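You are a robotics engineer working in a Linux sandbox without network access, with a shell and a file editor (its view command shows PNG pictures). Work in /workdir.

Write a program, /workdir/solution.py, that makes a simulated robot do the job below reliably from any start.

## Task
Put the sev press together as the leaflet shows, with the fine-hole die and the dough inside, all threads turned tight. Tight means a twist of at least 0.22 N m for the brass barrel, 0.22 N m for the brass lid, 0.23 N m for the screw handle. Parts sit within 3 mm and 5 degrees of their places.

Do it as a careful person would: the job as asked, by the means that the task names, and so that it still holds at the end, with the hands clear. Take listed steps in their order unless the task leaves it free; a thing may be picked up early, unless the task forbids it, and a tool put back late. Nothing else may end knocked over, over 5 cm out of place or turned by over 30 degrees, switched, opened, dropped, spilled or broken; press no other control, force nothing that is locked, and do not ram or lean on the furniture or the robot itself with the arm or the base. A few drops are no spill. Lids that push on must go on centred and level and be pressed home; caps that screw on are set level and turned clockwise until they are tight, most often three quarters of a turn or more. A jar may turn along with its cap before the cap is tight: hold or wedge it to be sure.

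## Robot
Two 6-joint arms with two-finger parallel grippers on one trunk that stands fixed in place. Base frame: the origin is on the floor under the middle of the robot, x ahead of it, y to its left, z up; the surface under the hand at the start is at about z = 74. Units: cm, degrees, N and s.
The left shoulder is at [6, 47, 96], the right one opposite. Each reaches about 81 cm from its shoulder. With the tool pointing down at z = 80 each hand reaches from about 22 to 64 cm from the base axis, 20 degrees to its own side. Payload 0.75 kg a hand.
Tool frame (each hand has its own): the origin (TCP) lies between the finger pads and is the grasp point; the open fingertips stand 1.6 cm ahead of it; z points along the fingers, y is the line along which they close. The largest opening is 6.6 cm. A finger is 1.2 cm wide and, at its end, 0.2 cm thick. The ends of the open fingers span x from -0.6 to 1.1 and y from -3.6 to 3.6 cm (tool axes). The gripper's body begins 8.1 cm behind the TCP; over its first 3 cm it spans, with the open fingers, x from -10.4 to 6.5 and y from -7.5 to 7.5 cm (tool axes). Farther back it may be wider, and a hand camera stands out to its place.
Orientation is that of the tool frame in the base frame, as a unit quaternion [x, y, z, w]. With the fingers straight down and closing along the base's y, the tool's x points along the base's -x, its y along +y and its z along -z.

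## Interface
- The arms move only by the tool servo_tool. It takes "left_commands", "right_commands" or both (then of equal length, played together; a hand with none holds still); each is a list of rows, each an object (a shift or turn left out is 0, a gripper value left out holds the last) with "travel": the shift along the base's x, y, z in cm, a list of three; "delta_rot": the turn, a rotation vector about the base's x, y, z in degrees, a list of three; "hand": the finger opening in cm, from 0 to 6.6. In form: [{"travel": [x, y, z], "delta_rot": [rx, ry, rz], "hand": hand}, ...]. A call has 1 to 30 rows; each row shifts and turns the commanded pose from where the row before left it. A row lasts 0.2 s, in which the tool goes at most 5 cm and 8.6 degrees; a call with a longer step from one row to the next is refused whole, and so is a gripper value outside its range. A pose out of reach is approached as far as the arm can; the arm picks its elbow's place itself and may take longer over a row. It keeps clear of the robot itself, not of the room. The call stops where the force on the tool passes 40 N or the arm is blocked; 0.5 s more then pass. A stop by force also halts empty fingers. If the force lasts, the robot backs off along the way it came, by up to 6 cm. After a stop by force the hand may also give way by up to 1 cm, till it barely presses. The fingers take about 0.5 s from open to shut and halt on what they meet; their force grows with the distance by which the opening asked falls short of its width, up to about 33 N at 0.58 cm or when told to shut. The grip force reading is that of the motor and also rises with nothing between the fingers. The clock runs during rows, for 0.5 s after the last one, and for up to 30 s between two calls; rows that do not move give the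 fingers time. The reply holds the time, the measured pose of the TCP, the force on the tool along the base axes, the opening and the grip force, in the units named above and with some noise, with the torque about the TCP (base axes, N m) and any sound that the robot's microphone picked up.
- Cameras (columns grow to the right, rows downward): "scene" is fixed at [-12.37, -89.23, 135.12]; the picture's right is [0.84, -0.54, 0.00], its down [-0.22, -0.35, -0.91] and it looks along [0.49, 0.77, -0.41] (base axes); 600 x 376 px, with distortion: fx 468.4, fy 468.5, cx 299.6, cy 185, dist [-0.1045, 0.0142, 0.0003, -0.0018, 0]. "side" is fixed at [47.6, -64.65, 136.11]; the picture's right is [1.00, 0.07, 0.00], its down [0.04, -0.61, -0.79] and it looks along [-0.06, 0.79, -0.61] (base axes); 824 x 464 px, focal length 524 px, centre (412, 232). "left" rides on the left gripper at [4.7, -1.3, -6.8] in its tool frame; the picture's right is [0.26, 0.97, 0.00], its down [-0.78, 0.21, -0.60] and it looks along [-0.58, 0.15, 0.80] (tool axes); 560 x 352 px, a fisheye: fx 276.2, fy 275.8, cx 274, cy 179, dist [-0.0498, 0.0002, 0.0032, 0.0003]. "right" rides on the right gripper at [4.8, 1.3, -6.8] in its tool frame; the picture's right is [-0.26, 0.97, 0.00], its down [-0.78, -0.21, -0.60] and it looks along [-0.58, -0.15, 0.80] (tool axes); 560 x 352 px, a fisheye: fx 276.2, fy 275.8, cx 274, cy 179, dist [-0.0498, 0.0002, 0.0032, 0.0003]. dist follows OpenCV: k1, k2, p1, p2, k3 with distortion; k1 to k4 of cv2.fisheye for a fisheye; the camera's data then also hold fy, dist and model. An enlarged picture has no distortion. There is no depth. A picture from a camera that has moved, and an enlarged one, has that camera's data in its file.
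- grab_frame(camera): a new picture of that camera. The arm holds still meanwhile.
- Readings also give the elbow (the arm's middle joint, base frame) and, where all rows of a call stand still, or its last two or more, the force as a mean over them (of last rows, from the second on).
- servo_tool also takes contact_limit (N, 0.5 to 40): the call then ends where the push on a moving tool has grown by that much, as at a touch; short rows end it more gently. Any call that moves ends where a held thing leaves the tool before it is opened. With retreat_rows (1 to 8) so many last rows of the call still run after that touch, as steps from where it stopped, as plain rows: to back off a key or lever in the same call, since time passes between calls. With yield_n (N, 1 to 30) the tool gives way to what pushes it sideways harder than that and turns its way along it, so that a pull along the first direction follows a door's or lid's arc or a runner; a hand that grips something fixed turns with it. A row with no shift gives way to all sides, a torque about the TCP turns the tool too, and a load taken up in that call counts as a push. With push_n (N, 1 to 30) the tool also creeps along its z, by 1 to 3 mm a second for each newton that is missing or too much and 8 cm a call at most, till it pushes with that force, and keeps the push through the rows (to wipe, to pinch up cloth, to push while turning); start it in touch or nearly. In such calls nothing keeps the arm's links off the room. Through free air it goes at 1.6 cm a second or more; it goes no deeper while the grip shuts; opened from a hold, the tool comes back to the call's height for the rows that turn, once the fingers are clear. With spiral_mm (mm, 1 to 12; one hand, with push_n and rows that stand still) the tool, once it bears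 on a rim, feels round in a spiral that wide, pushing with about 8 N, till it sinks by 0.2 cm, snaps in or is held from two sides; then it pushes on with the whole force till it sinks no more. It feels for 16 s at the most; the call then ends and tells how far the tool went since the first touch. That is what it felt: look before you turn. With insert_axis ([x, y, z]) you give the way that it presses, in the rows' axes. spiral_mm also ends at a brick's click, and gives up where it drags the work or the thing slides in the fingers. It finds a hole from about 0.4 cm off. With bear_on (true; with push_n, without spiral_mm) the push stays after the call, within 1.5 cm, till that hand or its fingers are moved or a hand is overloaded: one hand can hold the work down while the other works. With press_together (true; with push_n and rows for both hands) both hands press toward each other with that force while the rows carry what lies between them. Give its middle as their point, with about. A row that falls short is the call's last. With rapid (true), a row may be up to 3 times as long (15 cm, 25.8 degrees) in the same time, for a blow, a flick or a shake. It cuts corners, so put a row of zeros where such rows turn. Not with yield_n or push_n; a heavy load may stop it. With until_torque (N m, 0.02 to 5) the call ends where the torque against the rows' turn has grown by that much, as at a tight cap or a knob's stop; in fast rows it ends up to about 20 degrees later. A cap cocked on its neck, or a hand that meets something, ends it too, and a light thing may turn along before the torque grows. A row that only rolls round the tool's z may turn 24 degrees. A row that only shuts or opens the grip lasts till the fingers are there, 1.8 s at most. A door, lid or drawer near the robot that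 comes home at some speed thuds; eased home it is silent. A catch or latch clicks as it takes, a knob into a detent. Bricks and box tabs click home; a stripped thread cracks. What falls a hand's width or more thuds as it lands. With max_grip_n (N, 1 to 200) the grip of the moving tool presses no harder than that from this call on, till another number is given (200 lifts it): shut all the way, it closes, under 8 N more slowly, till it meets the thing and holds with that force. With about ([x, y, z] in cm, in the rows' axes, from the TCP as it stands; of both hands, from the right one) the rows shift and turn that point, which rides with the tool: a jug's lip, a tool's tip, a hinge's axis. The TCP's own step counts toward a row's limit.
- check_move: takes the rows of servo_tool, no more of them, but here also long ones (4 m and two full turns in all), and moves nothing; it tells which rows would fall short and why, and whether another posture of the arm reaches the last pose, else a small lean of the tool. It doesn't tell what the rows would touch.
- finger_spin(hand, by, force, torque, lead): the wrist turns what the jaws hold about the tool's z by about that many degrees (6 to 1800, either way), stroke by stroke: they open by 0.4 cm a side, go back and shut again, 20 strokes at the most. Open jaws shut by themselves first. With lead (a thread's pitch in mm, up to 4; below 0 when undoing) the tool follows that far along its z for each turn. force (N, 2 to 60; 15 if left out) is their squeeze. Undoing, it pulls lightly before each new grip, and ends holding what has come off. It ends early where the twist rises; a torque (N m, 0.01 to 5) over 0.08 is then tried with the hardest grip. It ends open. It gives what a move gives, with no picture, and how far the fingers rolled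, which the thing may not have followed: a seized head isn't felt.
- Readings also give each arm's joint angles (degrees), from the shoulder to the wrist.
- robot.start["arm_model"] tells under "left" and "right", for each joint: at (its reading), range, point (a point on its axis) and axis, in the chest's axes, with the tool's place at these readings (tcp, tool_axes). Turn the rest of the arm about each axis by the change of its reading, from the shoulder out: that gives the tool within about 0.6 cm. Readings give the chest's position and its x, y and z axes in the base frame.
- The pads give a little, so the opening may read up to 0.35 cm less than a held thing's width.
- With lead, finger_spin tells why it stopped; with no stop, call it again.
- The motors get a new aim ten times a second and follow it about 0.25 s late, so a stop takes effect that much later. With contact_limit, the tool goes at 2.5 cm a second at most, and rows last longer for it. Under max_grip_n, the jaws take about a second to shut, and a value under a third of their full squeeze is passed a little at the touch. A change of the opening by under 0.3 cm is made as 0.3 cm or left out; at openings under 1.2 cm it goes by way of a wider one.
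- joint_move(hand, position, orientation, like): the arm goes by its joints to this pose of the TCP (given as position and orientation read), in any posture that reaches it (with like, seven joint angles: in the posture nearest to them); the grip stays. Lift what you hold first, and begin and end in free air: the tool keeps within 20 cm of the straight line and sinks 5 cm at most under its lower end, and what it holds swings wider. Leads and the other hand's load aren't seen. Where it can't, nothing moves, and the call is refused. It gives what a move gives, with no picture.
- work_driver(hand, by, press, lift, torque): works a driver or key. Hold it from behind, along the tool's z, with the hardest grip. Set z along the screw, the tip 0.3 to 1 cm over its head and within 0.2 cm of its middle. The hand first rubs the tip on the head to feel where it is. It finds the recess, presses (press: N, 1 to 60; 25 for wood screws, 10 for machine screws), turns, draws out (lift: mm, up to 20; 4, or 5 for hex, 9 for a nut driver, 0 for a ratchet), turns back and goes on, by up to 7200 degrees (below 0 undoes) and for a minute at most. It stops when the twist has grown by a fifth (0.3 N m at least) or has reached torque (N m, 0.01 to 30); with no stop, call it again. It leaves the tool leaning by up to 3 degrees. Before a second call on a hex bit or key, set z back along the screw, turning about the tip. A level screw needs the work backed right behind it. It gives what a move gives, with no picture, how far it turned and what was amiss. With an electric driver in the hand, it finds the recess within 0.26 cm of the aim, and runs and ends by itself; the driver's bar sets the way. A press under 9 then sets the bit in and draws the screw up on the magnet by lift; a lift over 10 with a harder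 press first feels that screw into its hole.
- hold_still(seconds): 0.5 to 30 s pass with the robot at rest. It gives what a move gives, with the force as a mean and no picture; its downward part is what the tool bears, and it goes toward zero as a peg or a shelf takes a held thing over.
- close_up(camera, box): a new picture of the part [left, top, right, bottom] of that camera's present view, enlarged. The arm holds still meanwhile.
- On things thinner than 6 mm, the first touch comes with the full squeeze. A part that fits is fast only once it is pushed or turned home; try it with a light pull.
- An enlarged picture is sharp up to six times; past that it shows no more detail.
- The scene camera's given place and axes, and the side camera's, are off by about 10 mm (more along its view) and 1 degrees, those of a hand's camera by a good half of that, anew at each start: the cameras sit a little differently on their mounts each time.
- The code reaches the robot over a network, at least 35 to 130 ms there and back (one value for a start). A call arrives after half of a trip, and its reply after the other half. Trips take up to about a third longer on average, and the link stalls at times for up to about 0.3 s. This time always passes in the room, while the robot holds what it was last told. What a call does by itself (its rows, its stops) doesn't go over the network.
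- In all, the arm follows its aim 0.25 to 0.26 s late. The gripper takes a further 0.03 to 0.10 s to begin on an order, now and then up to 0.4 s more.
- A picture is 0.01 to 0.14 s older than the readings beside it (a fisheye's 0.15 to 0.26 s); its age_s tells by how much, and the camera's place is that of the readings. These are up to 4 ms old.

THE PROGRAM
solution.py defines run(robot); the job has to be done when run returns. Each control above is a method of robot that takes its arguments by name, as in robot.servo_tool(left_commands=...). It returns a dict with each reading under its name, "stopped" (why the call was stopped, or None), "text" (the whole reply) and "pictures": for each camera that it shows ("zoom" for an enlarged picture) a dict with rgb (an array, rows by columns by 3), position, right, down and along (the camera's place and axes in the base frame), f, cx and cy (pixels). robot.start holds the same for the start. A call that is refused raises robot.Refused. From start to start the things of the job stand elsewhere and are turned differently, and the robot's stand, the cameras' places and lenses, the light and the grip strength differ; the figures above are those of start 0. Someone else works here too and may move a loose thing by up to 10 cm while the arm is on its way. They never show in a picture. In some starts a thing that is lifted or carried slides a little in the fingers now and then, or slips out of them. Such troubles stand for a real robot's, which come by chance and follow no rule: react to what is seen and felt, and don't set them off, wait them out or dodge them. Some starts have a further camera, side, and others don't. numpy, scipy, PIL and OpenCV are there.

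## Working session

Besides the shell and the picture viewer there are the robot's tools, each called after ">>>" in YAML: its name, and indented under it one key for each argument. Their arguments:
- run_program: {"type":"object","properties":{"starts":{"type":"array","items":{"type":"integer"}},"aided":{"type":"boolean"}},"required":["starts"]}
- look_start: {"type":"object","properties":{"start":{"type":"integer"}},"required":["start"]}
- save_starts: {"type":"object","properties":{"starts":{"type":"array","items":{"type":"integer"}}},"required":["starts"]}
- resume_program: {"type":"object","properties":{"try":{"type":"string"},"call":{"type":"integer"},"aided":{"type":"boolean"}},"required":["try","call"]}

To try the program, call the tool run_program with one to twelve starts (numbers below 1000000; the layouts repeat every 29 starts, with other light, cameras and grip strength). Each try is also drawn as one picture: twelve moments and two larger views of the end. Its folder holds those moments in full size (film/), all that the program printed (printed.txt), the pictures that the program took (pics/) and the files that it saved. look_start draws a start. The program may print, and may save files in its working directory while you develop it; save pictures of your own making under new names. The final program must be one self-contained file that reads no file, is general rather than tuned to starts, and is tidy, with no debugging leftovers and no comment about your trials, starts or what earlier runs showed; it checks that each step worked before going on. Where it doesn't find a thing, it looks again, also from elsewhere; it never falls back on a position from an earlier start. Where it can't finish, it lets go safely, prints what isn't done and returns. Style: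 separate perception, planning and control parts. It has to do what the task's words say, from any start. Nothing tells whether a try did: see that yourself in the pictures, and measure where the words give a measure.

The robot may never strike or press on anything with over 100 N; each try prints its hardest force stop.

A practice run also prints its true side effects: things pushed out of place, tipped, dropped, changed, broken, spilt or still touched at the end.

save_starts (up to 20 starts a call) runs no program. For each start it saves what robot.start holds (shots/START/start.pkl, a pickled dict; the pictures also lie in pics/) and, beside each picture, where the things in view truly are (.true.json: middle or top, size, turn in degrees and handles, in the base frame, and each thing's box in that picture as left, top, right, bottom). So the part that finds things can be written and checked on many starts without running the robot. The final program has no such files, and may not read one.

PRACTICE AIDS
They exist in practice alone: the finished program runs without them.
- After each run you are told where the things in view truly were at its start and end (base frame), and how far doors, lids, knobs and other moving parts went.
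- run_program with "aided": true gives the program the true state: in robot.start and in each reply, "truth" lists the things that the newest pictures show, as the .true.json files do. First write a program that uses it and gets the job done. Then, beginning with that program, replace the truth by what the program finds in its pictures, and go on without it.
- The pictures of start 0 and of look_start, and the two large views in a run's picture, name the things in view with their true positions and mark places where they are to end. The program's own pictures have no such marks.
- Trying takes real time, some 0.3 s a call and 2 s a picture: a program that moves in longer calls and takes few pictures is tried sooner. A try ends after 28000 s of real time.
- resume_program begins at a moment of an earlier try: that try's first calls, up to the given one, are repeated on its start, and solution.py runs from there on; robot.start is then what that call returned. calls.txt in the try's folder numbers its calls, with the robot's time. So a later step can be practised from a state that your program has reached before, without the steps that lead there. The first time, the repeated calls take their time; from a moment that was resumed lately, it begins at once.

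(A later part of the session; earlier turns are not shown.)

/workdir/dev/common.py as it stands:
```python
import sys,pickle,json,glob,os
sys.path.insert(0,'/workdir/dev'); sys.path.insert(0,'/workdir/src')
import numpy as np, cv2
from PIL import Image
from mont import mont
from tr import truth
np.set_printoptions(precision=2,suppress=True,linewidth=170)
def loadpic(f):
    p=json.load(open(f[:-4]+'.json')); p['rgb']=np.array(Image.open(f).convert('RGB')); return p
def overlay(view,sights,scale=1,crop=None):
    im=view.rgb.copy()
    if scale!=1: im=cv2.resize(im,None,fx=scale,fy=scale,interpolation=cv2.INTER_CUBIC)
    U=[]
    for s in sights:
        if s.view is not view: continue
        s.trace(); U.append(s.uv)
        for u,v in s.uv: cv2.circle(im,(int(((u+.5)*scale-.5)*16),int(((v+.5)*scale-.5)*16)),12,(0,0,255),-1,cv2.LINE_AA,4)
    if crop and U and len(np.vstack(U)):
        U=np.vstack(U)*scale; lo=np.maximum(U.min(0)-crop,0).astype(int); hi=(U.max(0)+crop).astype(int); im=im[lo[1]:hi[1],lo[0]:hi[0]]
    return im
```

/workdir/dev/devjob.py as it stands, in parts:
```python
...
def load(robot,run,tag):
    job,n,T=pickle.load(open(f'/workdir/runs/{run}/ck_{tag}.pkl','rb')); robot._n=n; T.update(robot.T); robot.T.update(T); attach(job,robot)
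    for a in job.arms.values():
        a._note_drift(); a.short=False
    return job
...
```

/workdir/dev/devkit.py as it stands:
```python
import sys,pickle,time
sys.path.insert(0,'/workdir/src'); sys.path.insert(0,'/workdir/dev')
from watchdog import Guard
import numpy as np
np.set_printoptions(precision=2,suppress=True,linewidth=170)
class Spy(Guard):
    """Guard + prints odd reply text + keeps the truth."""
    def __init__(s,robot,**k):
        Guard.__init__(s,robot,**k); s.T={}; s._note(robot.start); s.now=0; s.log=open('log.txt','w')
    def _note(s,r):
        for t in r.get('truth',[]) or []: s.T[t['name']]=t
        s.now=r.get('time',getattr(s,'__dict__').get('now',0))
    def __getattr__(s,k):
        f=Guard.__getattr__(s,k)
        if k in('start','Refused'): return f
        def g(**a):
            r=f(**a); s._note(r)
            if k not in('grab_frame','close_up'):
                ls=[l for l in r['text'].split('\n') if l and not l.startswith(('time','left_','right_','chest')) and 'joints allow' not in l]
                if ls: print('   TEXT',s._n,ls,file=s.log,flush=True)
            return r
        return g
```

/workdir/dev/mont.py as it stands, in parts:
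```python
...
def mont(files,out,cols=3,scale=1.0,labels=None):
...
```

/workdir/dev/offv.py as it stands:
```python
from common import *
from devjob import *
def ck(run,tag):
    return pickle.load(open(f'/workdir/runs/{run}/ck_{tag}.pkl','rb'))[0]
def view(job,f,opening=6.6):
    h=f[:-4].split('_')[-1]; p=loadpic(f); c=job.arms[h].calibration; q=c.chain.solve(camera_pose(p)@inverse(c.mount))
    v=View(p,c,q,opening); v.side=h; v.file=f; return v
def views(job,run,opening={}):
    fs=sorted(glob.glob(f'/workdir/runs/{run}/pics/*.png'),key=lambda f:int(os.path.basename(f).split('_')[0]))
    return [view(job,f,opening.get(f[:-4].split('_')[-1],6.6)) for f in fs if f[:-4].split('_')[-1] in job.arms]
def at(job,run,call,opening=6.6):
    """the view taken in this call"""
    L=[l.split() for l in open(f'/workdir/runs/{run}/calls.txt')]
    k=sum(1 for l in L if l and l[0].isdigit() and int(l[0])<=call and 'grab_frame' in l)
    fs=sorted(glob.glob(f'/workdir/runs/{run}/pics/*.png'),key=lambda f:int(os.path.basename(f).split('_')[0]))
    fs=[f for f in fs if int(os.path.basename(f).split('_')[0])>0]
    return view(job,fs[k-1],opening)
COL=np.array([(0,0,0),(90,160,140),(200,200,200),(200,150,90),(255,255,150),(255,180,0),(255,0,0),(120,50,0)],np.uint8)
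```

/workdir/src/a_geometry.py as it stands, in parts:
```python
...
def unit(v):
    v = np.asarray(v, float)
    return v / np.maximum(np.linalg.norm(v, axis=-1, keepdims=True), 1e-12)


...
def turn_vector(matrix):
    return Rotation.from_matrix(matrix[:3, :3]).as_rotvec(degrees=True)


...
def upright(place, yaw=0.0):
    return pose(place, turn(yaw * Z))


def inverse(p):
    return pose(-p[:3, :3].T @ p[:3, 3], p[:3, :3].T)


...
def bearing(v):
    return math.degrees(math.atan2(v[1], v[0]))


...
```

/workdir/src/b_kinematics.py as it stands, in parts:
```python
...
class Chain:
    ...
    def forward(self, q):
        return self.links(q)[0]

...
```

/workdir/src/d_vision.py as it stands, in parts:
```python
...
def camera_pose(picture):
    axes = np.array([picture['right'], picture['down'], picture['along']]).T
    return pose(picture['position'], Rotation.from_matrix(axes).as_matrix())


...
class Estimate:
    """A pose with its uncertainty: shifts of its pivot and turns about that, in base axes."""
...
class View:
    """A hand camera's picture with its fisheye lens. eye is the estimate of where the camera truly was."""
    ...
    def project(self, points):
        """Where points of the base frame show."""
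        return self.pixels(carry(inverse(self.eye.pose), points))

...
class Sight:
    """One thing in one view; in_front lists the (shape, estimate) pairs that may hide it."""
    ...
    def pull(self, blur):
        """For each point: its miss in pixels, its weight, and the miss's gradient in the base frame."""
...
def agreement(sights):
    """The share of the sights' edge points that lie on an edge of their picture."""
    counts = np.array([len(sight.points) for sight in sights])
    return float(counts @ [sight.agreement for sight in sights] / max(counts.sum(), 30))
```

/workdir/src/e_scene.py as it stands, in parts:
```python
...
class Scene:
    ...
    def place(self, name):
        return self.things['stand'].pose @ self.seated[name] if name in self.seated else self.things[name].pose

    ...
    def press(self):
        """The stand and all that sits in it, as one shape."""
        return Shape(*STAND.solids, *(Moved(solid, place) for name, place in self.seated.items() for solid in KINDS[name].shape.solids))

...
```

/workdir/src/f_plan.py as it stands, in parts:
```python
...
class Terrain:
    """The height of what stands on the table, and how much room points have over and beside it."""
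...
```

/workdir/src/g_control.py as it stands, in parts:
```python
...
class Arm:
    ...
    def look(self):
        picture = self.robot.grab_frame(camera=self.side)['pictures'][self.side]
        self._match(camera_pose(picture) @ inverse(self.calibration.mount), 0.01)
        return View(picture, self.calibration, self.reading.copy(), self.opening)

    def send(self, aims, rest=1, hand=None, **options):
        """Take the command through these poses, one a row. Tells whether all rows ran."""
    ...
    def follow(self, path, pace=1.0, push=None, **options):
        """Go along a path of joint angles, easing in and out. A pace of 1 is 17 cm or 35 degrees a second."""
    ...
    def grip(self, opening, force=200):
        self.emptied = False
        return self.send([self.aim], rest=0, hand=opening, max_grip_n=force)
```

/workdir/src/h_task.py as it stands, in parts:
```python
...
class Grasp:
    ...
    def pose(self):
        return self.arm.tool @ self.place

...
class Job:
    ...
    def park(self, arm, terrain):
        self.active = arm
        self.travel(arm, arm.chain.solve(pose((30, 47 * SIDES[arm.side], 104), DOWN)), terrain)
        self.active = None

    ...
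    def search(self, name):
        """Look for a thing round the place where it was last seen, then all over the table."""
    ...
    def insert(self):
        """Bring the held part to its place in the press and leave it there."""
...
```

View /tmp/m.jpg

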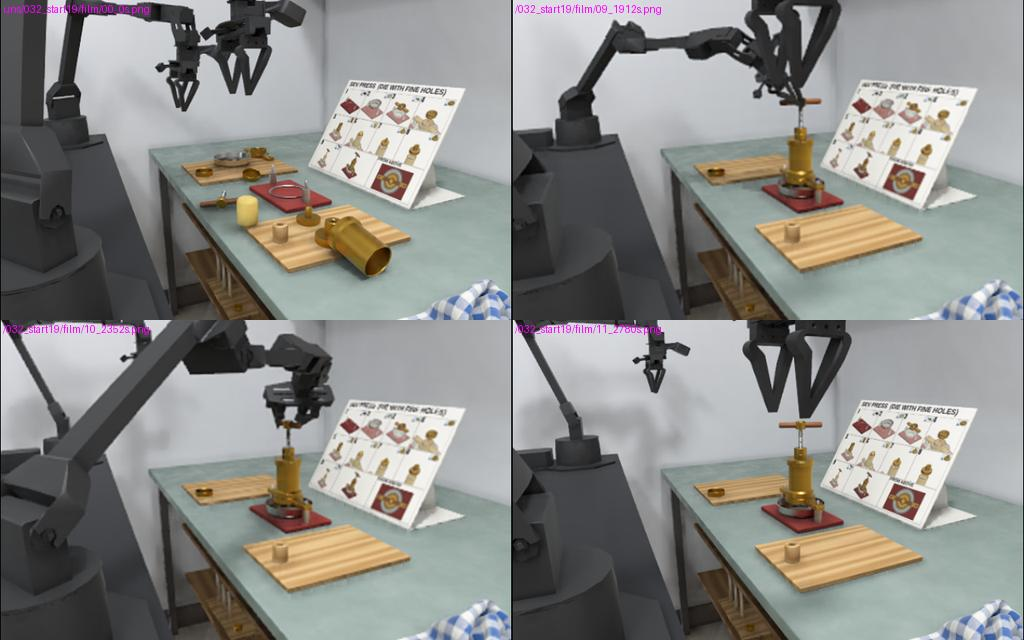

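```bash
cd /workdir; grep -B1 "press is not where" runs/032_start14/log.txt runs/032_start25/log.txt -h | grep -v -E "^--|PRINT" | cut -c1-100; cat > dev/t1.py <<'E'
from offv import *
ims=[]
for run,tag,c,op in (('032_start14','handle',674,5.14),('032_start25','handle',768,5.14),('032_start14','handle',914,4.6)):
    job=ck(run,tag); sc=job.scene
    if c<900: sc.seated['lid'][2,3]=13.6
    else: sc.seated['handle']=upright(16.45*Z,0); sc.things.pop('handle')
    v=at(job,run,c,op); S=Sight(v,sc.press(),Estimate(sc.place('stand'))); S.search(3); S.pull(.8); print(v.file[-14:],len(S.points),S.agreement)
    im=overlay(v,[S]); im[v.usable==0]=im[v.usable==0]//2+np.array([60,0,0],np.uint8); ims.append(im)
mont(ims,'/tmp/m.jpg',3,1)
E
timeout 200 python dev/t1.py
```

```text
674 screwed score=0.23 lid at [-0.01  0.01 15.68] tilt 0.1 | err [-0.01  0.11 -0.02] truetilt 0
937 screwed score=0.13 handle at [ 0.02  0.04 20.31] tilt 0.1 | err [ 0.02  0.14 -0.09] truetilt 0 y
946 screwed score=0.15 handle at [-0.03  0.02 20.31] tilt 0.1 | err [-0.03  0.12 -0.09] truetilt 0 y
955 screwed score=0.18 handle at [-0.06  0.03 20.31] tilt 0.2 | err [-0.06  0.13 -0.09] truetilt 0 y
967 screwed score=0.15 handle at [-0.    0.03 20.31] tilt 0.1 | err [-0.    0.13 -0.09] truetilt 0 y
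979 screwed score=0.14 handle at [-0.    0.04 20.31] tilt 0.1 | err [-0.    0.14 -0.09] truetilt 0 y
991 screwed score=0.11 handle at [-0.    0.04 20.31] tilt 0.1 | err [-0.    0.14 -0.09] truetilt 0 y
1000 screwed score=0.19 handle at [-0.04  0.05 20.31] tilt 0.2 | err [-0.04  0.15 -0.09] truetilt 0 
1012 screwed score=0.11 handle at [-0.01  0.05 20.31] tilt 0.2 | err [-0.01  0.15 -0.09] truetilt 0 
1021 screwed score=0.16 handle at [-0.05  0.06 20.31] tilt 0.2 | err [-0.05  0.16 -0.09] truetilt 0 
1033 screwed score=0.13 handle at [-0.03  0.05 20.31] tilt 0.2 | err [-0.03  0.15 -0.09] truetilt 0 
768 screwed score=0.32 lid at [-0.03 -0.01 15.38] tilt 0.1 | err [-0.03 -0.01 -0.12] truetilt 0
/727_right.png 366 0.21349068739065227
/822_right.png 213 0.17034185782612535
/972_right.png 172 0.3655224835706191
```

View /tmp/m.jpg

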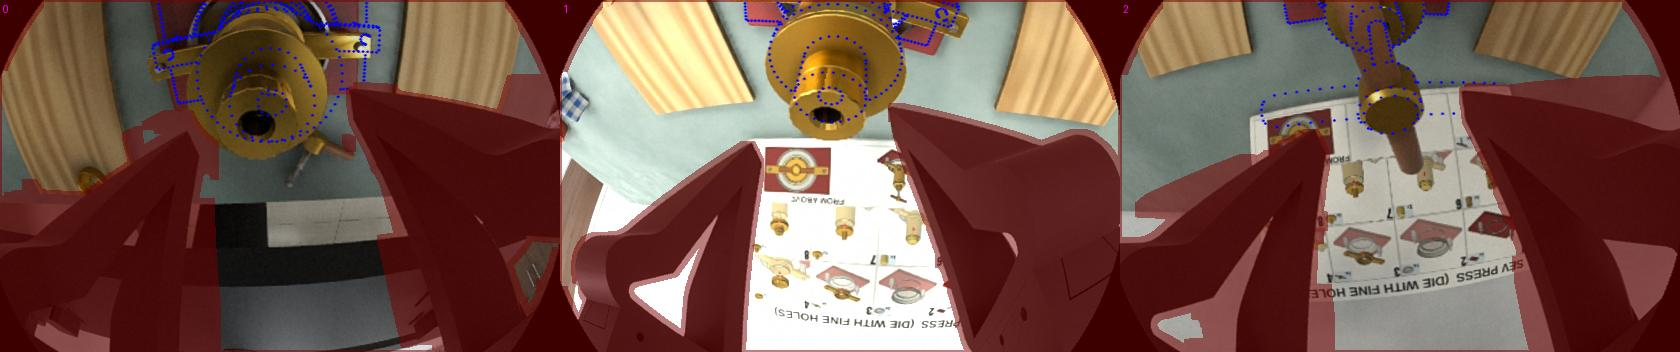

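```bash
cd /workdir; awk '/^910 insp/,/^946/' runs/032_start14/log.txt | cut -c1-170; cat > dev/t1.py <<'E'
from offv import *
ims=[]
for run,tag,c,op in (('032_start14','lid',670,6.6),('032_start14','lid',674,5.14),('032_start14','lid',685,5.14),('032_start14','handle',937,4.6),('032_start25','lid',768,5.14),('032_start25','lid',749,5.14)):
    job=ck(run,tag); sc=job.scene; sc.things.pop('lid',0); sc.seated['lid']=upright((13.6 if c<900 else 13.22)*Z,0)
    v=at(job,run,c,op); S=Sight(v,sc.press(),Estimate(sc.place('stand'))); S.search(3); S.pull(.8); print(v.file[-14:],v.reading,len(S.points),S.agreement,json.load(open(v.file[:-4]+'.json')).get('age_s'))
    ims.append(overlay(v,[S]))
    e=Estimate(sc.place('stand'),[1,1,.3,.5,.5,5],8*Z); S=Sight(v,sc.press(),e); fit([S],32); print('   ',e.offset,S.agreement)
mont(ims,'/tmp/m.jpg',3,1)
E
timeout 200 python dev/t1.py
```

```text
910 inspect score=(np.float64(0.69), 0.74) off=[ 0.02 -0.28 -0.09] lean=1.39 handle at [ 0.    0.07 20.35] tilt 0.2 | err [ 0.    0.17 -0.15] truetilt 0 yawerr -0.0
910 stroke side=right tilt=-24 arc=50
913 screwed score=0.75 handle at [-0.01  0.06 20.35] tilt 0.2 | err [-0.01  0.16 -0.15] truetilt 0 yawerr 0.2
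917 gripped opening=2.30 width=2.40
919 twist arc=50 went=49.68 stop=False M=[0.23 0.04 0.12] F=[-5.5 -7.9  2.4] z=23.24
923 screwed score=0.63 handle at [ 0.01  0.05 20.32] tilt 0.1 | err [ 0.01  0.15 -0.08] truetilt 0 yawerr -0.3
923 stroke side=right tilt=-24 arc=20
925 screwed score=0.73 handle at [ 0.03  0.05 20.32] tilt 0.2 | err [ 0.03  0.15 -0.08] truetilt 0 yawerr -0.6
928 gripped opening=2.30 width=2.40
930 twist arc=20 went=19.41 stop=False M=[-0.09  0.15  0.16] F=[-3.2 -6.1  3.6] z=23.25
934 screwed score=0.67 handle at [ 0.02  0.04 20.31] tilt 0.1 | err [ 0.02  0.14 -0.09] truetilt 0 yawerr -0.3
934 stroke side=right tilt=-24 arc=150
937 screwed score=0.13 handle at [ 0.02  0.04 20.31] tilt 0.1 | err [ 0.02  0.14 -0.09] truetilt 0 yawerr -0.3
937 PRINT Trying again: the press is not where it was.
943 stroke side=right tilt=-24 arc=150
946 screwed score=0.15 handle at [-0.03  0.02 20.31] tilt 0.1 | err [-0.03  0.12 -0.09] truetilt 0 yawerr -0.3
/723_right.png [ 36.27  -0.33 114.16  42.49  24.26 118.6 ] 484 0.6151182404532576 0.239
    [-0.02 -0.01  0.07  0.02 -0.   -0.06] 0.6210018875294951
/727_right.png [  44.2    52.06   28.88   -0.2   106.18 -152.1 ] 360 0.20345608654910127 0.251
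    [-0.87  0.59 -0.03  0.36 -0.16  0.91] 0.6210305195192722
/738_right.png [  44.23   47.48   36.63   -0.64   99.56 -152.15] 413 0.4831337678119627 0.241
    [ 0.07  0.13  0.09  0.32 -0.06  0.12] 0.6555288986811035
/997_right.png [ 33.65  46.84  28.34  25.53 107.46 -81.64] 89 0.13236530394020957 0.223
    [ 0.14  0.28 -0.07 -0.09  0.18  3.26] 0.14648576006089023
/822_right.png [ 63.53  60.62  14.56 -28.18 100.21  47.58] 214 0.19408247771605452 0.201
    [ 0.09  0.12  1.04  0.71 -0.66 -0.41] 0.45854096013001644
/802_right.png [ 47.89  54.24  20.44  15.97 102.88 -64.26] 318 0.44783763846613944 0.207
    [-0.03 -0.21 -0.07  0.53 -0.26  0.42] 0.6840077214103422
```

View /tmp/m.jpg

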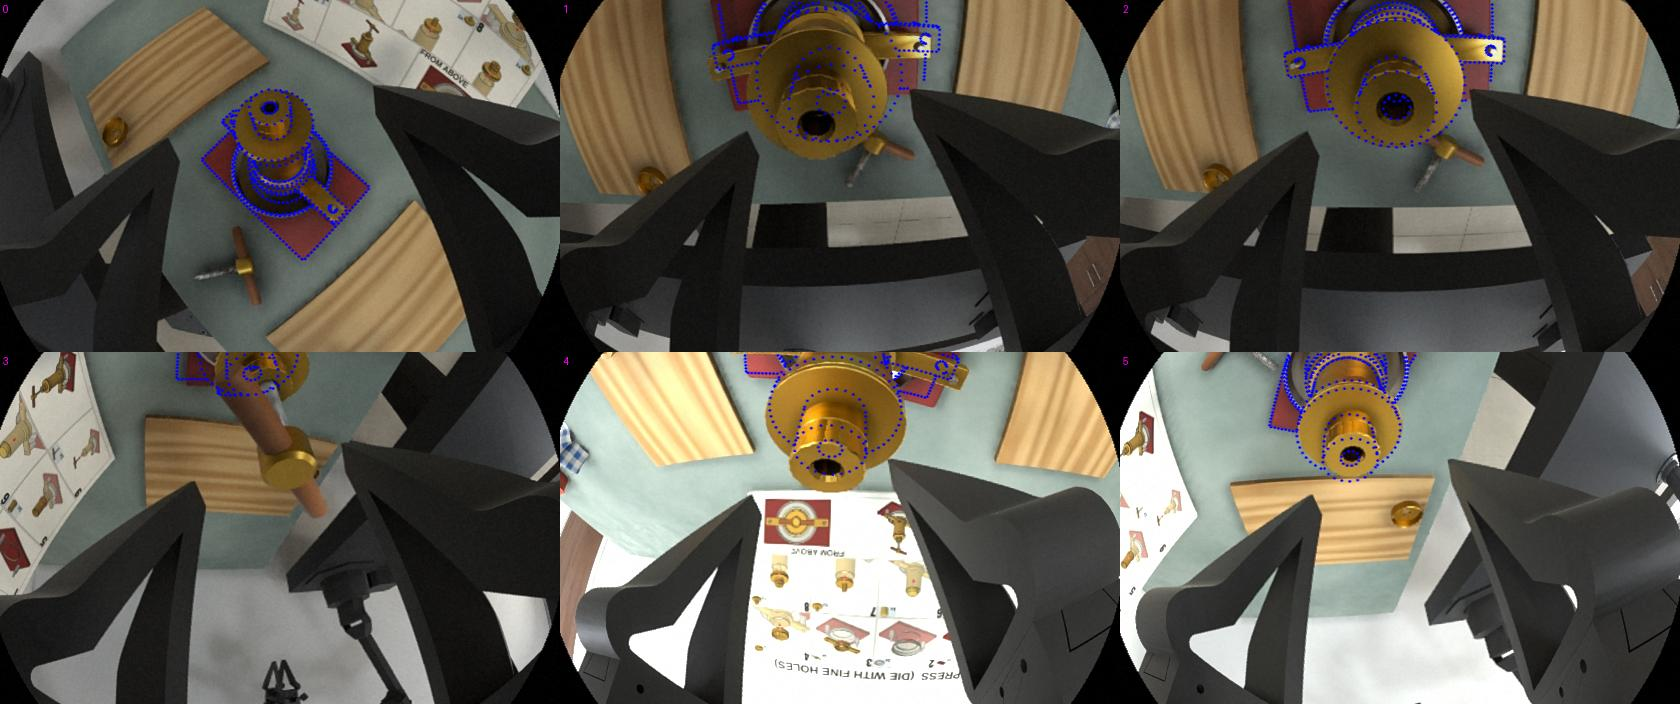

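```bash
cd /workdir; cat > solution.py <<'E'
import sys; sys.path.insert(0,'/workdir/dev')
from devjob import *
def run(robot):
    robot=Spy(robot,total=900); job=Job(robot); arm=job.arms['right']; bare=Terrain([])
    job.park(job.arms['left'],bare); out=[]
    A=np.array([36.27,-0.33,114.16,42.49,24.26,118.6]); B=np.array([44.2,50,33,0,103,-152.])
    C=np.array([33.65,46.84,28.34,25.53,107.46,-81.64])
    for tag,a,b in (('A-B',A,B),('B+-B',B+[9,0,0,0,0,0],B),('B--B',B-[9,0,0,0,0,0],B),('up-B',B-[0,10,0,0,0,0],B),('A-C',A,C),('C+-C',C+[9,-5,0,-9,0,0],C)):
        arm.follow(np.linspace(arm.q,a,30)[1:]); arm.grip(6.6); arm.follow(np.linspace(arm.q,b,60)[1:]); r0=arm.reading.copy(); t0=robot.now
        V=[]
        for k in range(3):
            v=arm.look(); V.append(v)
            if k==0: arm.grip(5.14)
            if k==1: arm.send([arm.aim],rest=5)
        out.append((tag,r0,[(v.reading,v.rgb) for v in V]))
        g=[cv2.cvtColor(v.rgb,cv2.COLOR_RGB2GRAY)[:110,170:390].astype(np.float32) for v in V]
        print(tag,'read',V[0].reading-r0,V[1].reading-V[0].reading,V[2].reading-V[1].reading,'px',np.array([cv2.phaseCorrelate(g[i],g[i+1])[0] for i in range(2)]).ravel())
        e=Estimate(upright((*robot.T['press stand']['centre'][:2],74),robot.T['press stand']['yaw']),[2,2,.3,.5,.5,5]); S=Sight(V[2],STAND,e); fit([S],48); print('     stand',e.offset,round(S.agreement,2))
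E
grep -E "^ *(66[89]|67[0-5]|93[4-7])\b" runs/032_start14/calls.txt
```

```text
668 1079.5 s servo_tool
669 1082.1 s servo_tool
670 1082.2 s grab_frame
671 1088.5 s servo_tool
672 1094.2 s servo_tool
673 1095.2 s servo_tool
674 1095.3 s grab_frame
675 1096.2 s servo_tool
934 1544.9 s grab_frame
935 1549.0 s servo_tool
936 1552.7 s servo_tool
937 1552.8 s grab_frame
```

>>> run_program:
  starts: [14]
  aided: true

```text
start 14: the program ran to its end; ended at 80 s after 52 calls; force stops 0; side effects: none; picture: runs/034_start14/film.png
truly, at the start (base frame, cm): press stand middle [44.9, -8.2, 77.2], turned -86.0 degrees; catch dish middle [41.1, 22.4, 76.3], turned -93.0 degrees; brass yoke middle [52.4, 18.2, 76.2], turned -93.0 degrees; fine-hole die middle [40.6, 8.3, 75.7], turned 179.0 degrees; dough roll middle [58.3, -18.6, 76.1], turned 178.0 degrees; brass piston middle [42.0, -27.0, 76.7], turned -90.0 degrees; brass barrel middle [52.4, -41.3, 77.8], turned -147.0 degrees; brass lid middle [41.3, -36.5, 77.0], turned -90.0 degrees; screw handle middle [31.2, -12.7, 75.2], turned 65.0 degrees; star die middle [29.4, 15.5, 75.7], turned -93.0 degrees; die board middle [41.4, 18.8, 74.5], turned -93.0 degrees; barrel board middle [42.5, -32.0, 76.1], turned -90.0 degrees; leaflet middle [74.1, -3.8, 87.3], turned -81.0 degrees
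truly, at the end (base frame, cm): press stand middle [44.9, -8.2, 77.2], turned -86.0 degrees; catch dish middle [41.1, 22.4, 76.3], turned -93.0 degrees; brass yoke middle [52.4, 18.2, 76.2], turned -93.0 degrees; fine-hole die middle [40.6, 8.3, 75.7], turned 179.0 degrees; dough roll middle [58.3, -18.6, 76.1], turned 178.0 degrees; brass piston middle [42.0, -27.0, 76.7], turned -90.0 degrees; brass barrel middle [52.4, -41.3, 77.8], turned -147.0 degrees; brass lid middle [41.3, -36.5, 77.0], turned -90.0 degrees; screw handle middle [31.2, -12.7, 75.2], turned 65.0 degrees; leaflet middle [74.1, -3.8, 87.3], turned -81.0 degrees; barrel board middle [42.5, -32.0, 76.1], turned -90.0 degrees; die board middle [41.4, 18.8, 74.5], turned -93.0 degrees; star die middle [29.4, 15.5, 75.7], turned -93.0 degrees
A-B read [-0.2  -0.25  0.39  0.12 -0.03 -0.16] [-0.1   0.04  0.04  0.12 -0.34 -0.3 ] [ 0.    0.02 -0.   -0.    0.02  0.  ] px [ 2.5   1.24  0.06 -0.33]
     stand [ 0.32 -1.13  0.93 -0.8   0.78  1.3 ] 0.61
B+-B read [-0.17 -0.28  0.41  0.11 -0.01 -0.11] [ 0.21 -0.03 -0.67  0.02  0.83  0.06] [-0.04 -0.08  0.01 -0.01 -0.02 -0.03] px [-0.48 -1.26  0.86  0.34]
     stand [ 0.67 -1.38  0.94 -0.79  0.86  0.96] 0.62
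B--B read [-0.16 -0.3   0.35  0.12  0.07 -0.15] [-0.04  0.2  -0.25  0.15  0.05 -0.28] [ 0.    0.05 -0.1  -0.    0.08  0.  ] px [ 1.23 -0.56 -0.88 -1.29]
     stand [ 0.76 -1.36  0.95 -0.85  0.81  0.95] 0.6
up-B read [-0.2  -0.28  0.46  0.1   0.01 -0.17] [-0.1   0.91 -0.87  0.1   0.94 -0.06] [-0.02  0.02 -0.01  0.   -0.02 -0.01] px [-3.96 -0.48  0.54  0.26]
     stand [ 0.86 -1.44  0.92 -0.76  0.77  0.83] 0.62
A-C read [-0.11 -0.27  0.31  0.02  0.08 -0.21] [-0.43  0.29  1.91 -0.14 -1.42 -0.44] [-0.01 -0.02 -0.   -0.01  0.02 -0.01] px [-0.52  0.07  0.46 -0.05]
     stand [-1.45  2.39 -0.01  0.08  0.03  0.47] 0.27
C+-C read [-0.11 -0.31  0.55  0.11 -0.09 -0.1 ] [-0.22  0.06  1.05  0.14 -0.92 -0.04] [-0.01 -0.05  0.12  0.   -0.05 -0.03] px [0.71 0.91 0.43 0.1 ]
     stand [-1.28  2.65 -0.06 -0.04  0.05  0.54] 0.31
```

```bash
cd /workdir; cat > dev/t1.py <<'E'
from offv import *
job=ck('032_start14','lid'); sc=job.scene
V=views(job,'034_start14')[2:]; ims=[]
for k,v in enumerate(V):
    v=view(job,v.file,6.6 if k%3==0 else 5.14)
    v.eye=Estimate(v.eye.pose,[.5]*3+[1]*3); S=[Sight(v,STAND,Estimate(sc.place('stand')))]+[Sight(v,KINDS[n].shape,Estimate(sc.place(n))) for n in('die board','barrel board')]
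    p0=v.project(sc.place('stand')[:3,3]); fit(S,24); fit(S,8)
    print(k//3,k%3,v.reading,'eye',v.eye.offset,'px',v.project(sc.place('stand')[:3,3])-p0,round(agreement(S),2))
    if k%3==2: ims.append(overlay(v,S))
mont(ims,'/tmp/m.jpg',3,.7)
E
timeout 200 python dev/t1.py
```

```text
0 0 [  44.25   51.53   29.64    0.36  105.75 -152.75] eye [ 0.7  -0.69 -0.03  0.08 -0.17 -0.67] px [-6.6   7.57] 0.68
0 1 [  44.14   51.65   29.51    0.48  105.51 -153.05] eye [ 0.61 -0.65  0.01  0.16 -0.28 -0.51] px [-5.91  7.17] 0.67
0 2 [  44.14   51.7    29.46    0.48  105.56 -153.04] eye [ 0.6  -0.66 -0.01  0.13 -0.24 -0.49] px [-6.17  6.95] 0.68
1 0 [  43.84   49.29   33.47    0.22  102.89 -152.1 ] eye [ 0.16 -0.3  -0.05  0.    0.03 -0.12] px [-3.02  1.56] 0.68
1 1 [  44.05   49.25   32.82    0.25  103.71 -152.04] eye [ 0.3  -0.46 -0.05  0.07 -0.11 -0.2 ] px [-4.32  3.47] 0.67
1 2 [  44.01   49.12   32.95    0.24  103.62 -152.08] eye [ 0.27 -0.42 -0.04  0.08 -0.16 -0.16] px [-3.88  3.4 ] 0.67
2 0 [  44.17   49.4    33.45    0.18  102.26 -152.32] eye [ 0.32 -0.38 -0.31  0.26 -0.18 -0.26] px [-2.55  4.43] 0.68
2 1 [  44.13   49.55   33.3     0.32  102.24 -152.61] eye [ 0.26 -0.37 -0.01  0.26 -0.29 -0.17] px [-2.56  3.86] 0.66
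2 2 [  44.13   49.57   33.26    0.33  102.28 -152.6 ] eye [ 0.22 -0.44 -0.04  0.16 -0.15 -0.17] px [-3.78  2.79] 0.66
3 0 [  44.     48.03   35.1     0.42  102.7  -152.06] eye [-0.03 -0.16 -0.03  0.11  0.01  0.13] px [-1.27 -0.32] 0.67
3 1 [  43.91   48.95   34.22    0.52  103.65 -152.12] eye [ 0.15 -0.27 -0.04 -0.04 -0.05  0.03] px [-3.05  1.75] 0.67
3 2 [  43.88   48.96   34.21    0.53  103.63 -152.13] eye [ 0.11 -0.24 -0.02 -0.08 -0.13  0.03] px [-2.98  1.74] 0.68
4 0 [ 33.63  47.61  26.7   26.17 108.93 -81.56] eye [ 1.14 -1.06 -0.11  0.11  0.02 -1.37] px [9.35 8.65] 0.66
4 1 [ 33.19  47.71  28.97  26.01 107.3  -82.08] eye [ 1.01 -0.83  0.1  -0.08  0.1  -0.66] px [7.46 7.51] 0.68
4 2 [ 33.19  47.69  28.97  26.01 107.32 -82.08] eye [ 1.01 -0.85  0.08 -0.04  0.09 -0.64] px [7.48 7.5 ] 0.68
5 0 [ 33.22  46.9   29.89  25.64 106.81 -81.59] eye [ 0.96 -0.95  0.11  0.17 -0.2  -0.65] px [8.46 7.31] 0.67
5 1 [ 33.    47.06  30.73  25.8  105.99 -81.58] eye [ 0.8  -0.78  0.03  0.03  0.07 -0.43] px [5.91 6.53] 0.69
5 2 [ 32.99  47.05  30.78  25.81 105.98 -81.59] eye [ 0.78 -0.77  0.07 -0.01  0.04 -0.43] px [5.82 6.56] 0.68
```

```bash
cd /workdir; cat > solution.py <<'E'
import sys; sys.path.insert(0,'/workdir/dev')
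from devjob import *
def run(robot):
    robot=Spy(robot,total=900); job=Job(robot); arm=job.arms['right']; bare=Terrain([])
    old=pickle.load(open('/workdir/runs/032_start14/ck_lid.pkl','rb'))[0]; sc=old.scene; arm.calibration.offset=old.arms['right'].calibration.offset
    job.park(job.arms['left'],bare); raw={}
    rd=arm._read
    def keep(r): raw.update(r); rd(r)
    arm._read=keep
    for roll in (-150,0):
      for q2,q3,q5 in ((42,46,92),(50,33,97),(50,33,103),(50,33,112),(54,26,100),(42,46,110),(44,26,110)):
        b=np.array([44.2,q2,q3,0,q5,roll]); arm.follow(np.linspace(arm.q,b,60)[1:]); arm.send([arm.aim],rest=4); r0=arm.reading.copy()
        p=robot.grab_frame(camera='right')['pictures']['right']; T=pose(raw['right_position'],Rotation.from_quat(raw['right_orientation']).as_matrix())
        m=inverse(arm.calibration.mount)@inverse(T)@camera_pose(p); f=inverse(arm.chain.forward(np.array(raw['right_joint angles'])[JOINTS]))@T
        v=View(p,arm.calibration,r0); v.eye=Estimate(v.eye.pose,[.5]*3+[1]*3); S=[Sight(v,STAND,Estimate(sc.place('stand')))]+[Sight(v,KINDS[n].shape,Estimate(sc.place(n))) for n in('die board','barrel board')]
        fit(S,24); fit(S,8)
        print(raw['right_joint angles'],'F',raw['right_contact_force'],'eye',v.eye.offset,round(agreement(S),2),'mount',m[:3,3],turn_vector(m),'fk',f[:3,3])
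E
```

```text
(no output)
```

>>> run_program:
  starts: [14]
  aided: true

```text
start 14: the program ran to its end; ended at 60 s after 44 calls; force stops 0; side effects: none; picture: runs/035_start14/film.png
truly, at the start (base frame, cm): press stand middle [44.9, -8.2, 77.2], turned -86.0 degrees; catch dish middle [41.1, 22.4, 76.3], turned -93.0 degrees; brass yoke middle [52.4, 18.2, 76.2], turned -93.0 degrees; fine-hole die middle [40.6, 8.3, 75.7], turned 179.0 degrees; dough roll middle [58.3, -18.6, 76.1], turned 178.0 degrees; brass piston middle [42.0, -27.0, 76.7], turned -90.0 degrees; brass barrel middle [52.4, -41.3, 77.8], turned -147.0 degrees; brass lid middle [41.3, -36.5, 77.0], turned -90.0 degrees; screw handle middle [31.2, -12.7, 75.2], turned 65.0 degrees; star die middle [29.4, 15.5, 75.7], turned -93.0 degrees; die board middle [41.4, 18.8, 74.5], turned -93.0 degrees; barrel board middle [42.5, -32.0, 76.1], turned -90.0 degrees; leaflet middle [74.1, -3.8, 87.3], turned -81.0 degrees
truly, at the end (base frame, cm): press stand middle [44.9, -8.2, 77.2], turned -86.0 degrees; catch dish middle [41.1, 22.4, 76.3], turned -93.0 degrees; brass yoke middle [52.4, 18.2, 76.2], turned -93.0 degrees; fine-hole die middle [40.6, 8.3, 75.7], turned 179.0 degrees; dough roll middle [58.3, -18.6, 76.1], turned 178.0 degrees; brass piston middle [42.0, -27.0, 76.7], turned -90.0 degrees; brass barrel middle [52.4, -41.3, 77.8], turned -147.0 degrees; brass lid middle [41.3, -36.5, 77.0], turned -90.0 degrees; screw handle middle [31.2, -12.7, 75.2], turned 65.0 degrees; barrel board middle [42.5, -32.0, 76.1], turned -90.0 degrees; leaflet middle [74.1, -3.8, 87.3], turned -81.0 degrees; star die middle [29.4, 15.5, 75.7], turned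 -93.0 degrees; die board middle [41.4, 18.8, 74.5], turned -93.0 degrees
4.4, 42.5, 0.0, 44.8, -0.3, 96.9, -150.6] F [-1.5, -2.5, 0.8] eye [ 0.02 -0.29 -0.04  0.02  0.19  0.17] 0.66 mount [ 0.21 -0.    0.02] [-0.17 -0.06 -0.11] fk [-0.02  0.01  0.01]
[44.9, 50.6, 0.0, 31.7, -0.8, 101.7, -150.8] F [-7.6, -7.5, -1.4] eye [ 0.23 -0.65 -0.02  0.17 -0.02 -0.31] 0.66 mount [ 0.22  0.01 -0.  ] [-0.12 -0.12 -0.02] fk [ 0.02  0.05 -0.03]
[44.3, 49.6, 0.0, 34.8, -0.9, 105.9, -150.7] F [8.5, 8.1, 0.7] eye [ 0.01 -0.31  0.03 -0.05  0.16  0.11] 0.66 mount [0.21 0.03 0.01] [-0.05 -0.02 -0.12] fk [-0.01 -0.02  0.  ]
[44.6, 50.0, 0.0, 31.8, -1.1, 116.6, -150.7] F [-7.7, -7.0, -2.4] eye [ 0.52 -0.52 -0.05 -0.09  0.58 -0.25] 0.64 mount [ 0.23 -0.02 -0.  ] [-0.1  -0.09 -0.01] fk [-0.04 -0.04 -0.01]
[44.3, 53.9, 0.0, 26.1, -0.4, 103.6, -150.5] F [-6.4, -5.6, -0.5] eye [ 0.88 -1.    0.04  0.02 -0.24 -0.78] 0.68 mount [0.25 0.   0.01] [-0.04 -0.11 -0.05] fk [0.01 0.   0.03]
[44.6, 41.6, 0.0, 47.4, -1.1, 113.2, -151.1] F [6.6, 6.9, 1.3] eye [ 0.23 -0.28  0.07 -0.09  0.61 -0.12] 0.7 mount [ 0.23 -0.    0.03] [-0.07 -0.14 -0.1 ] fk [ 0.   -0.03 -0.02]
[44.3, 44.4, 0.0, 24.8, -0.7, 114.4, -150.4] F [-7.3, -6.2, -2.6] eye [ 0.94 -1.02  0.09  0.01 -0.03 -0.84] 0.68 mount [ 0.25  0.02 -0.02] [-0.08 -0.12 -0.01] fk [-0.03 -0.04  0.02]
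[44.9, 42.9, 0.0, 43.9, -1.3, 97.9, -0.8] F [4.8, 5.0, 1.8] eye [ 0.16 -0.22  0.03  0.41  0.42  0.12] 0.71 mount [-0.01 -0.07 -0.05] [-0.11  0.04  0.14] fk [-0.01 -0.03 -0.02]
[44.6, 49.9, 0.0, 33.4, -0.8, 100.7, -0.6] F [-7.9, -7.3, -2.3] eye [ 0.24 -0.38  0.03  0.38  0.33 -0.05] 0.7 mount [ 0.02 -0.05 -0.08] [-0.01 -0.03  0.04] fk [ 0.   -0.01  0.04]
[44.5, 49.9, 0.0, 33.3, -0.9, 106.4, -0.9] F [3.7, 5.1, 0.1] eye [ 0.25 -0.3   0.03  0.33  0.46 -0.04] 0.72 mount [-0.02 -0.1  -0.06] [-0.1   0.15  0.07] fk [-0.01 -0.03  0.02]
[44.3, 49.8, 0.0, 34.0, -0.5, 115.6, -0.6] F [7.3, 6.9, 1.0] eye [ 0.15 -0.06  0.07 -0.03  0.41 -0.12] 0.72 mount [ 0.   -0.08 -0.07] [-0.07  0.08  0.09] fk [-0.02 -0.05 -0.02]
[45.1, 53.8, 0.0, 25.5, -1.2, 104.1, -0.7] F [-7.1, -6.1, -1.7] eye [ 1.01 -0.7   0.02  0.1   0.02 -0.92] 0.69 mount [ 0.02 -0.09 -0.08] [-0.08 -0.01 -0.02] fk [-0.    0.02 -0.02]
[43.8, 42.9, 0.0, 45.3, -0.9, 114.4, -1.1] F [7.2, 6.6, 0.7] eye [ 0.25 -0.06  0.11  0.03  0.46  0.02] 0.72 mount [ 0.   -0.11 -0.05] [-0.14  0.15  0.02] fk [-0.01  0.01 -0.04]
[45.3, 44.2, 0.0, 26.3, -0.5, 113.3, -0.2] F [-3.3, -3.4, -2.9] eye [ 0.79 -0.56  0.07  0.16  0.15 -0.66] 0.72 mount [-0.01 -0.08 -0.11] [-0.03  0.06 -0.06] fk [-0.01  0.01 -0.04]
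```

```bash
cd /workdir
cat > solution.py <<'E'
import sys; sys.path.insert(0,'/workdir/dev')
from devjob import *
def run(robot):
    robot=Spy(robot,total=900); job=Job(robot); bare=Terrain([]); n=os.getcwd().split('start')[-1]
    old=pickle.load(open(f'/workdir/runs/032_start{n}/ck_dish.pkl','rb'))[0]; sc=old.scene; out=[]
    for side,arm in job.arms.items():
        arm.calibration.offset=old.arms[side].calibration.offset; arm.calibration.mount=old.arms[side].calibration.mount
        job.park(job.arms['left' if side=='right' else 'right'],bare); d=sc.place('stand')[:3,3]-arm.chain.shoulder; rad=unit(d*[1,1,0]); tan=np.cross(Z,rad); o=side
        for q3 in (60,45,37,30,24,18,30,45):
            b=np.array([arm.chain.sense*bearing(d),66-q3/2,q3,0,102-q3/2,0]); b[4]=170-b[1]-b[2]; arm.follow(np.linspace(arm.q,b,60)[1:]); arm.send([arm.aim],rest=4); r0=arm.reading.copy()
            p=robot.grab_frame(camera=side)['pictures'][side]
            v=View(p,arm.calibration,r0); v.eye=Estimate(v.eye.pose,[.5]*3+[.3,.3,1]); S=[Sight(v,STAND,Estimate(sc.place('stand')))]+[Sight(v,KINDS[n].shape,Estimate(sc.place(n))) for n in('die board','barrel board')]
            fit(S,24); fit(S,8); e=v.eye.offset; out.append((side,r0,e))
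            o+=f' | {r0[2]:.0f}: {e[:3]@rad:.1f} {e[:3]@tan:.1f} {e[2]:.1f} y{e[5]:.1f}'+('?' if agreement(S)<.5 else '')
        print(o)
    pickle.dump(out,open('e.pkl','wb'))
E
```

```text
(no output)
```

>>> run_program:
  starts: [14,25]
  aided: true

```text
start 14: the program ran to its end; ended at 60 s after 50 calls; force stops 0; side effects: none; picture: runs/036_start14/film.png
truly, at the start (base frame, cm): press stand middle [44.9, -8.2, 77.2], turned -86.0 degrees; catch dish middle [41.1, 22.4, 76.3], turned -93.0 degrees; brass yoke middle [52.4, 18.2, 76.2], turned -93.0 degrees; fine-hole die middle [40.6, 8.3, 75.7], turned 179.0 degrees; dough roll middle [58.3, -18.6, 76.1], turned 178.0 degrees; brass piston middle [42.0, -27.0, 76.7], turned -90.0 degrees; brass barrel middle [52.4, -41.3, 77.8], turned -147.0 degrees; brass lid middle [41.3, -36.5, 77.0], turned -90.0 degrees; screw handle middle [31.2, -12.7, 75.2], turned 65.0 degrees; star die middle [29.4, 15.5, 75.7], turned -93.0 degrees; die board middle [41.4, 18.8, 74.5], turned -93.0 degrees; barrel board middle [42.5, -32.0, 76.1], turned -90.0 degrees; leaflet middle [74.1, -3.8, 87.3], turned -81.0 degrees
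truly, at the end (base frame, cm): press stand middle [44.9, -8.2, 77.2], turned -86.0 degrees; catch dish middle [41.1, 22.4, 76.3], turned -93.0 degrees; brass yoke middle [52.4, 18.2, 76.2], turned -93.0 degrees; fine-hole die middle [40.6, 8.3, 75.7], turned 179.0 degrees; dough roll middle [58.3, -18.6, 76.1], turned 178.0 degrees; brass piston middle [42.0, -27.0, 76.7], turned -90.0 degrees; brass barrel middle [52.4, -41.3, 77.8], turned -147.0 degrees; brass lid middle [41.3, -36.5, 77.0], turned -90.0 degrees; screw handle middle [31.2, -12.7, 75.2], turned 65.0 degrees; leaflet middle [74.1, -3.8, 87.3], turned -81.0 degrees; die board middle [41.4, 18.8, 74.5], turned -93.0 degrees; barrel board middle [42.5, -32.0, 76.1], turned -90.0 degrees; star die middle [29.4, 15.5, 75.7], turned -93.0 degrees
left | 60: 0.0 -0.0 -0.0 y0.1 | 46: 0.1 -0.0 -0.1 y0.1 | 36: 0.0 0.0 -0.1 y0.2 | 30: 0.0 -0.0 -0.1 y0.2 | 26: 0.1 -0.1 -0.1 y0.1 | 15: 0.4 -0.3 -0.1 y-0.2 | 31: 0.0 -0.0 -0.1 y0.2 | 46: 0.1 -0.0 -0.0 y0.1
right | 60: -0.1 -0.0 0.1 y0.0 | 46: -0.2 -0.0 0.1 y0.0 | 38: -0.2 0.0 0.2 y-0.1 | 30: -0.0 -0.5 0.1 y-0.5 | 25: 0.2 -1.1 0.2 y-1.0 | 12: 0.5 0.1 0.5 y0.0 | 29: -0.0 -0.5 0.2 y-0.5 | 45: -0.2 0.0 0.2 y-0.0

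start 25: the program ran to its end; ended at 59 s after 50 calls; force stops 0; side effects: none; picture: runs/036_start25/film.png
truly, at the start (base frame, cm): press stand middle [40.9, 1.5, 77.2], turned -106.0 degrees; catch dish middle [41.1, 32.3, 76.3], turned -89.0 degrees; brass yoke middle [55.0, 34.5, 76.2], turned 88.0 degrees; fine-hole die middle [36.8, 17.2, 75.6], turned 172.0 degrees; dough roll middle [26.6, 2.2, 76.8], turned -175.0 degrees; brass piston middle [42.0, -17.0, 76.7], turned -90.0 degrees; brass barrel middle [55.3, -25.5, 77.8], turned 125.0 degrees; brass lid middle [41.3, -26.5, 77.0], turned -90.0 degrees; screw handle middle [50.9, -1.1, 75.2], turned 44.0 degrees; star die middle [29.9, 24.6, 75.7], turned -89.0 degrees; barrel board middle [42.5, -22.0, 76.1], turned -90.0 degrees; die board middle [41.6, 28.8, 74.5], turned -89.0 degrees
truly, at the end (base frame, cm): press stand middle [40.9, 1.5, 77.2], turned -106.0 degrees; catch dish middle [41.1, 32.3, 76.3], turned -89.0 degrees; brass yoke middle [55.0, 34.5, 76.2], turned 88.0 degrees; fine-hole die middle [36.8, 17.2, 75.6], turned 172.0 degrees; dough roll middle [26.6, 2.2, 76.8], turned -175.0 degrees; brass piston middle [42.0, -17.0, 76.7], turned -90.0 degrees; brass barrel middle [55.3, -25.5, 77.8], turned 125.0 degrees; brass lid middle [41.3, -26.5, 77.0], turned -90.0 degrees; screw handle middle [50.9, -1.1, 75.2], turned 44.0 degrees; barrel board middle [42.5, -22.0, 76.1], turned -90.0 degrees; star die middle [29.9, 24.6, 75.7], turned -89.0 degrees; die board middle [41.6, 28.8, 74.5], turned -89.0 degrees; leaflet middle [74.4, 3.4, 87.3], turned -91.0 degrees
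left | 60: 0.1 -0.1 -0.0 y0.1 | 45: 0.1 -0.1 0.1 y0.0 | 37: 0.1 -0.1 0.1 y0.1 | 31: 0.1 -0.1 0.1 y0.2 | 24: 0.0 -0.1 0.1 y0.2 | 18: -0.2 -0.1 0.0 y0.3 | 28: 0.0 -0.1 0.1 y0.2 | 46: 0.1 -0.1 0.1 y0.1
right | 61: -0.0 -0.1 -0.1 y0.1 | 45: -0.0 -0.0 -0.0 y0.1 | 37: -0.0 0.0 -0.0 y0.1 | 30: -0.1 0.0 0.0 y-0.0 | 25: -0.1 0.0 0.0 y-0.0 | 20: -0.1 0.1 0.0 y-0.2 | 30: -0.0 0.0 0.0 y-0.1 | 45: 0.0 -0.0 -0.0 y0.1
```

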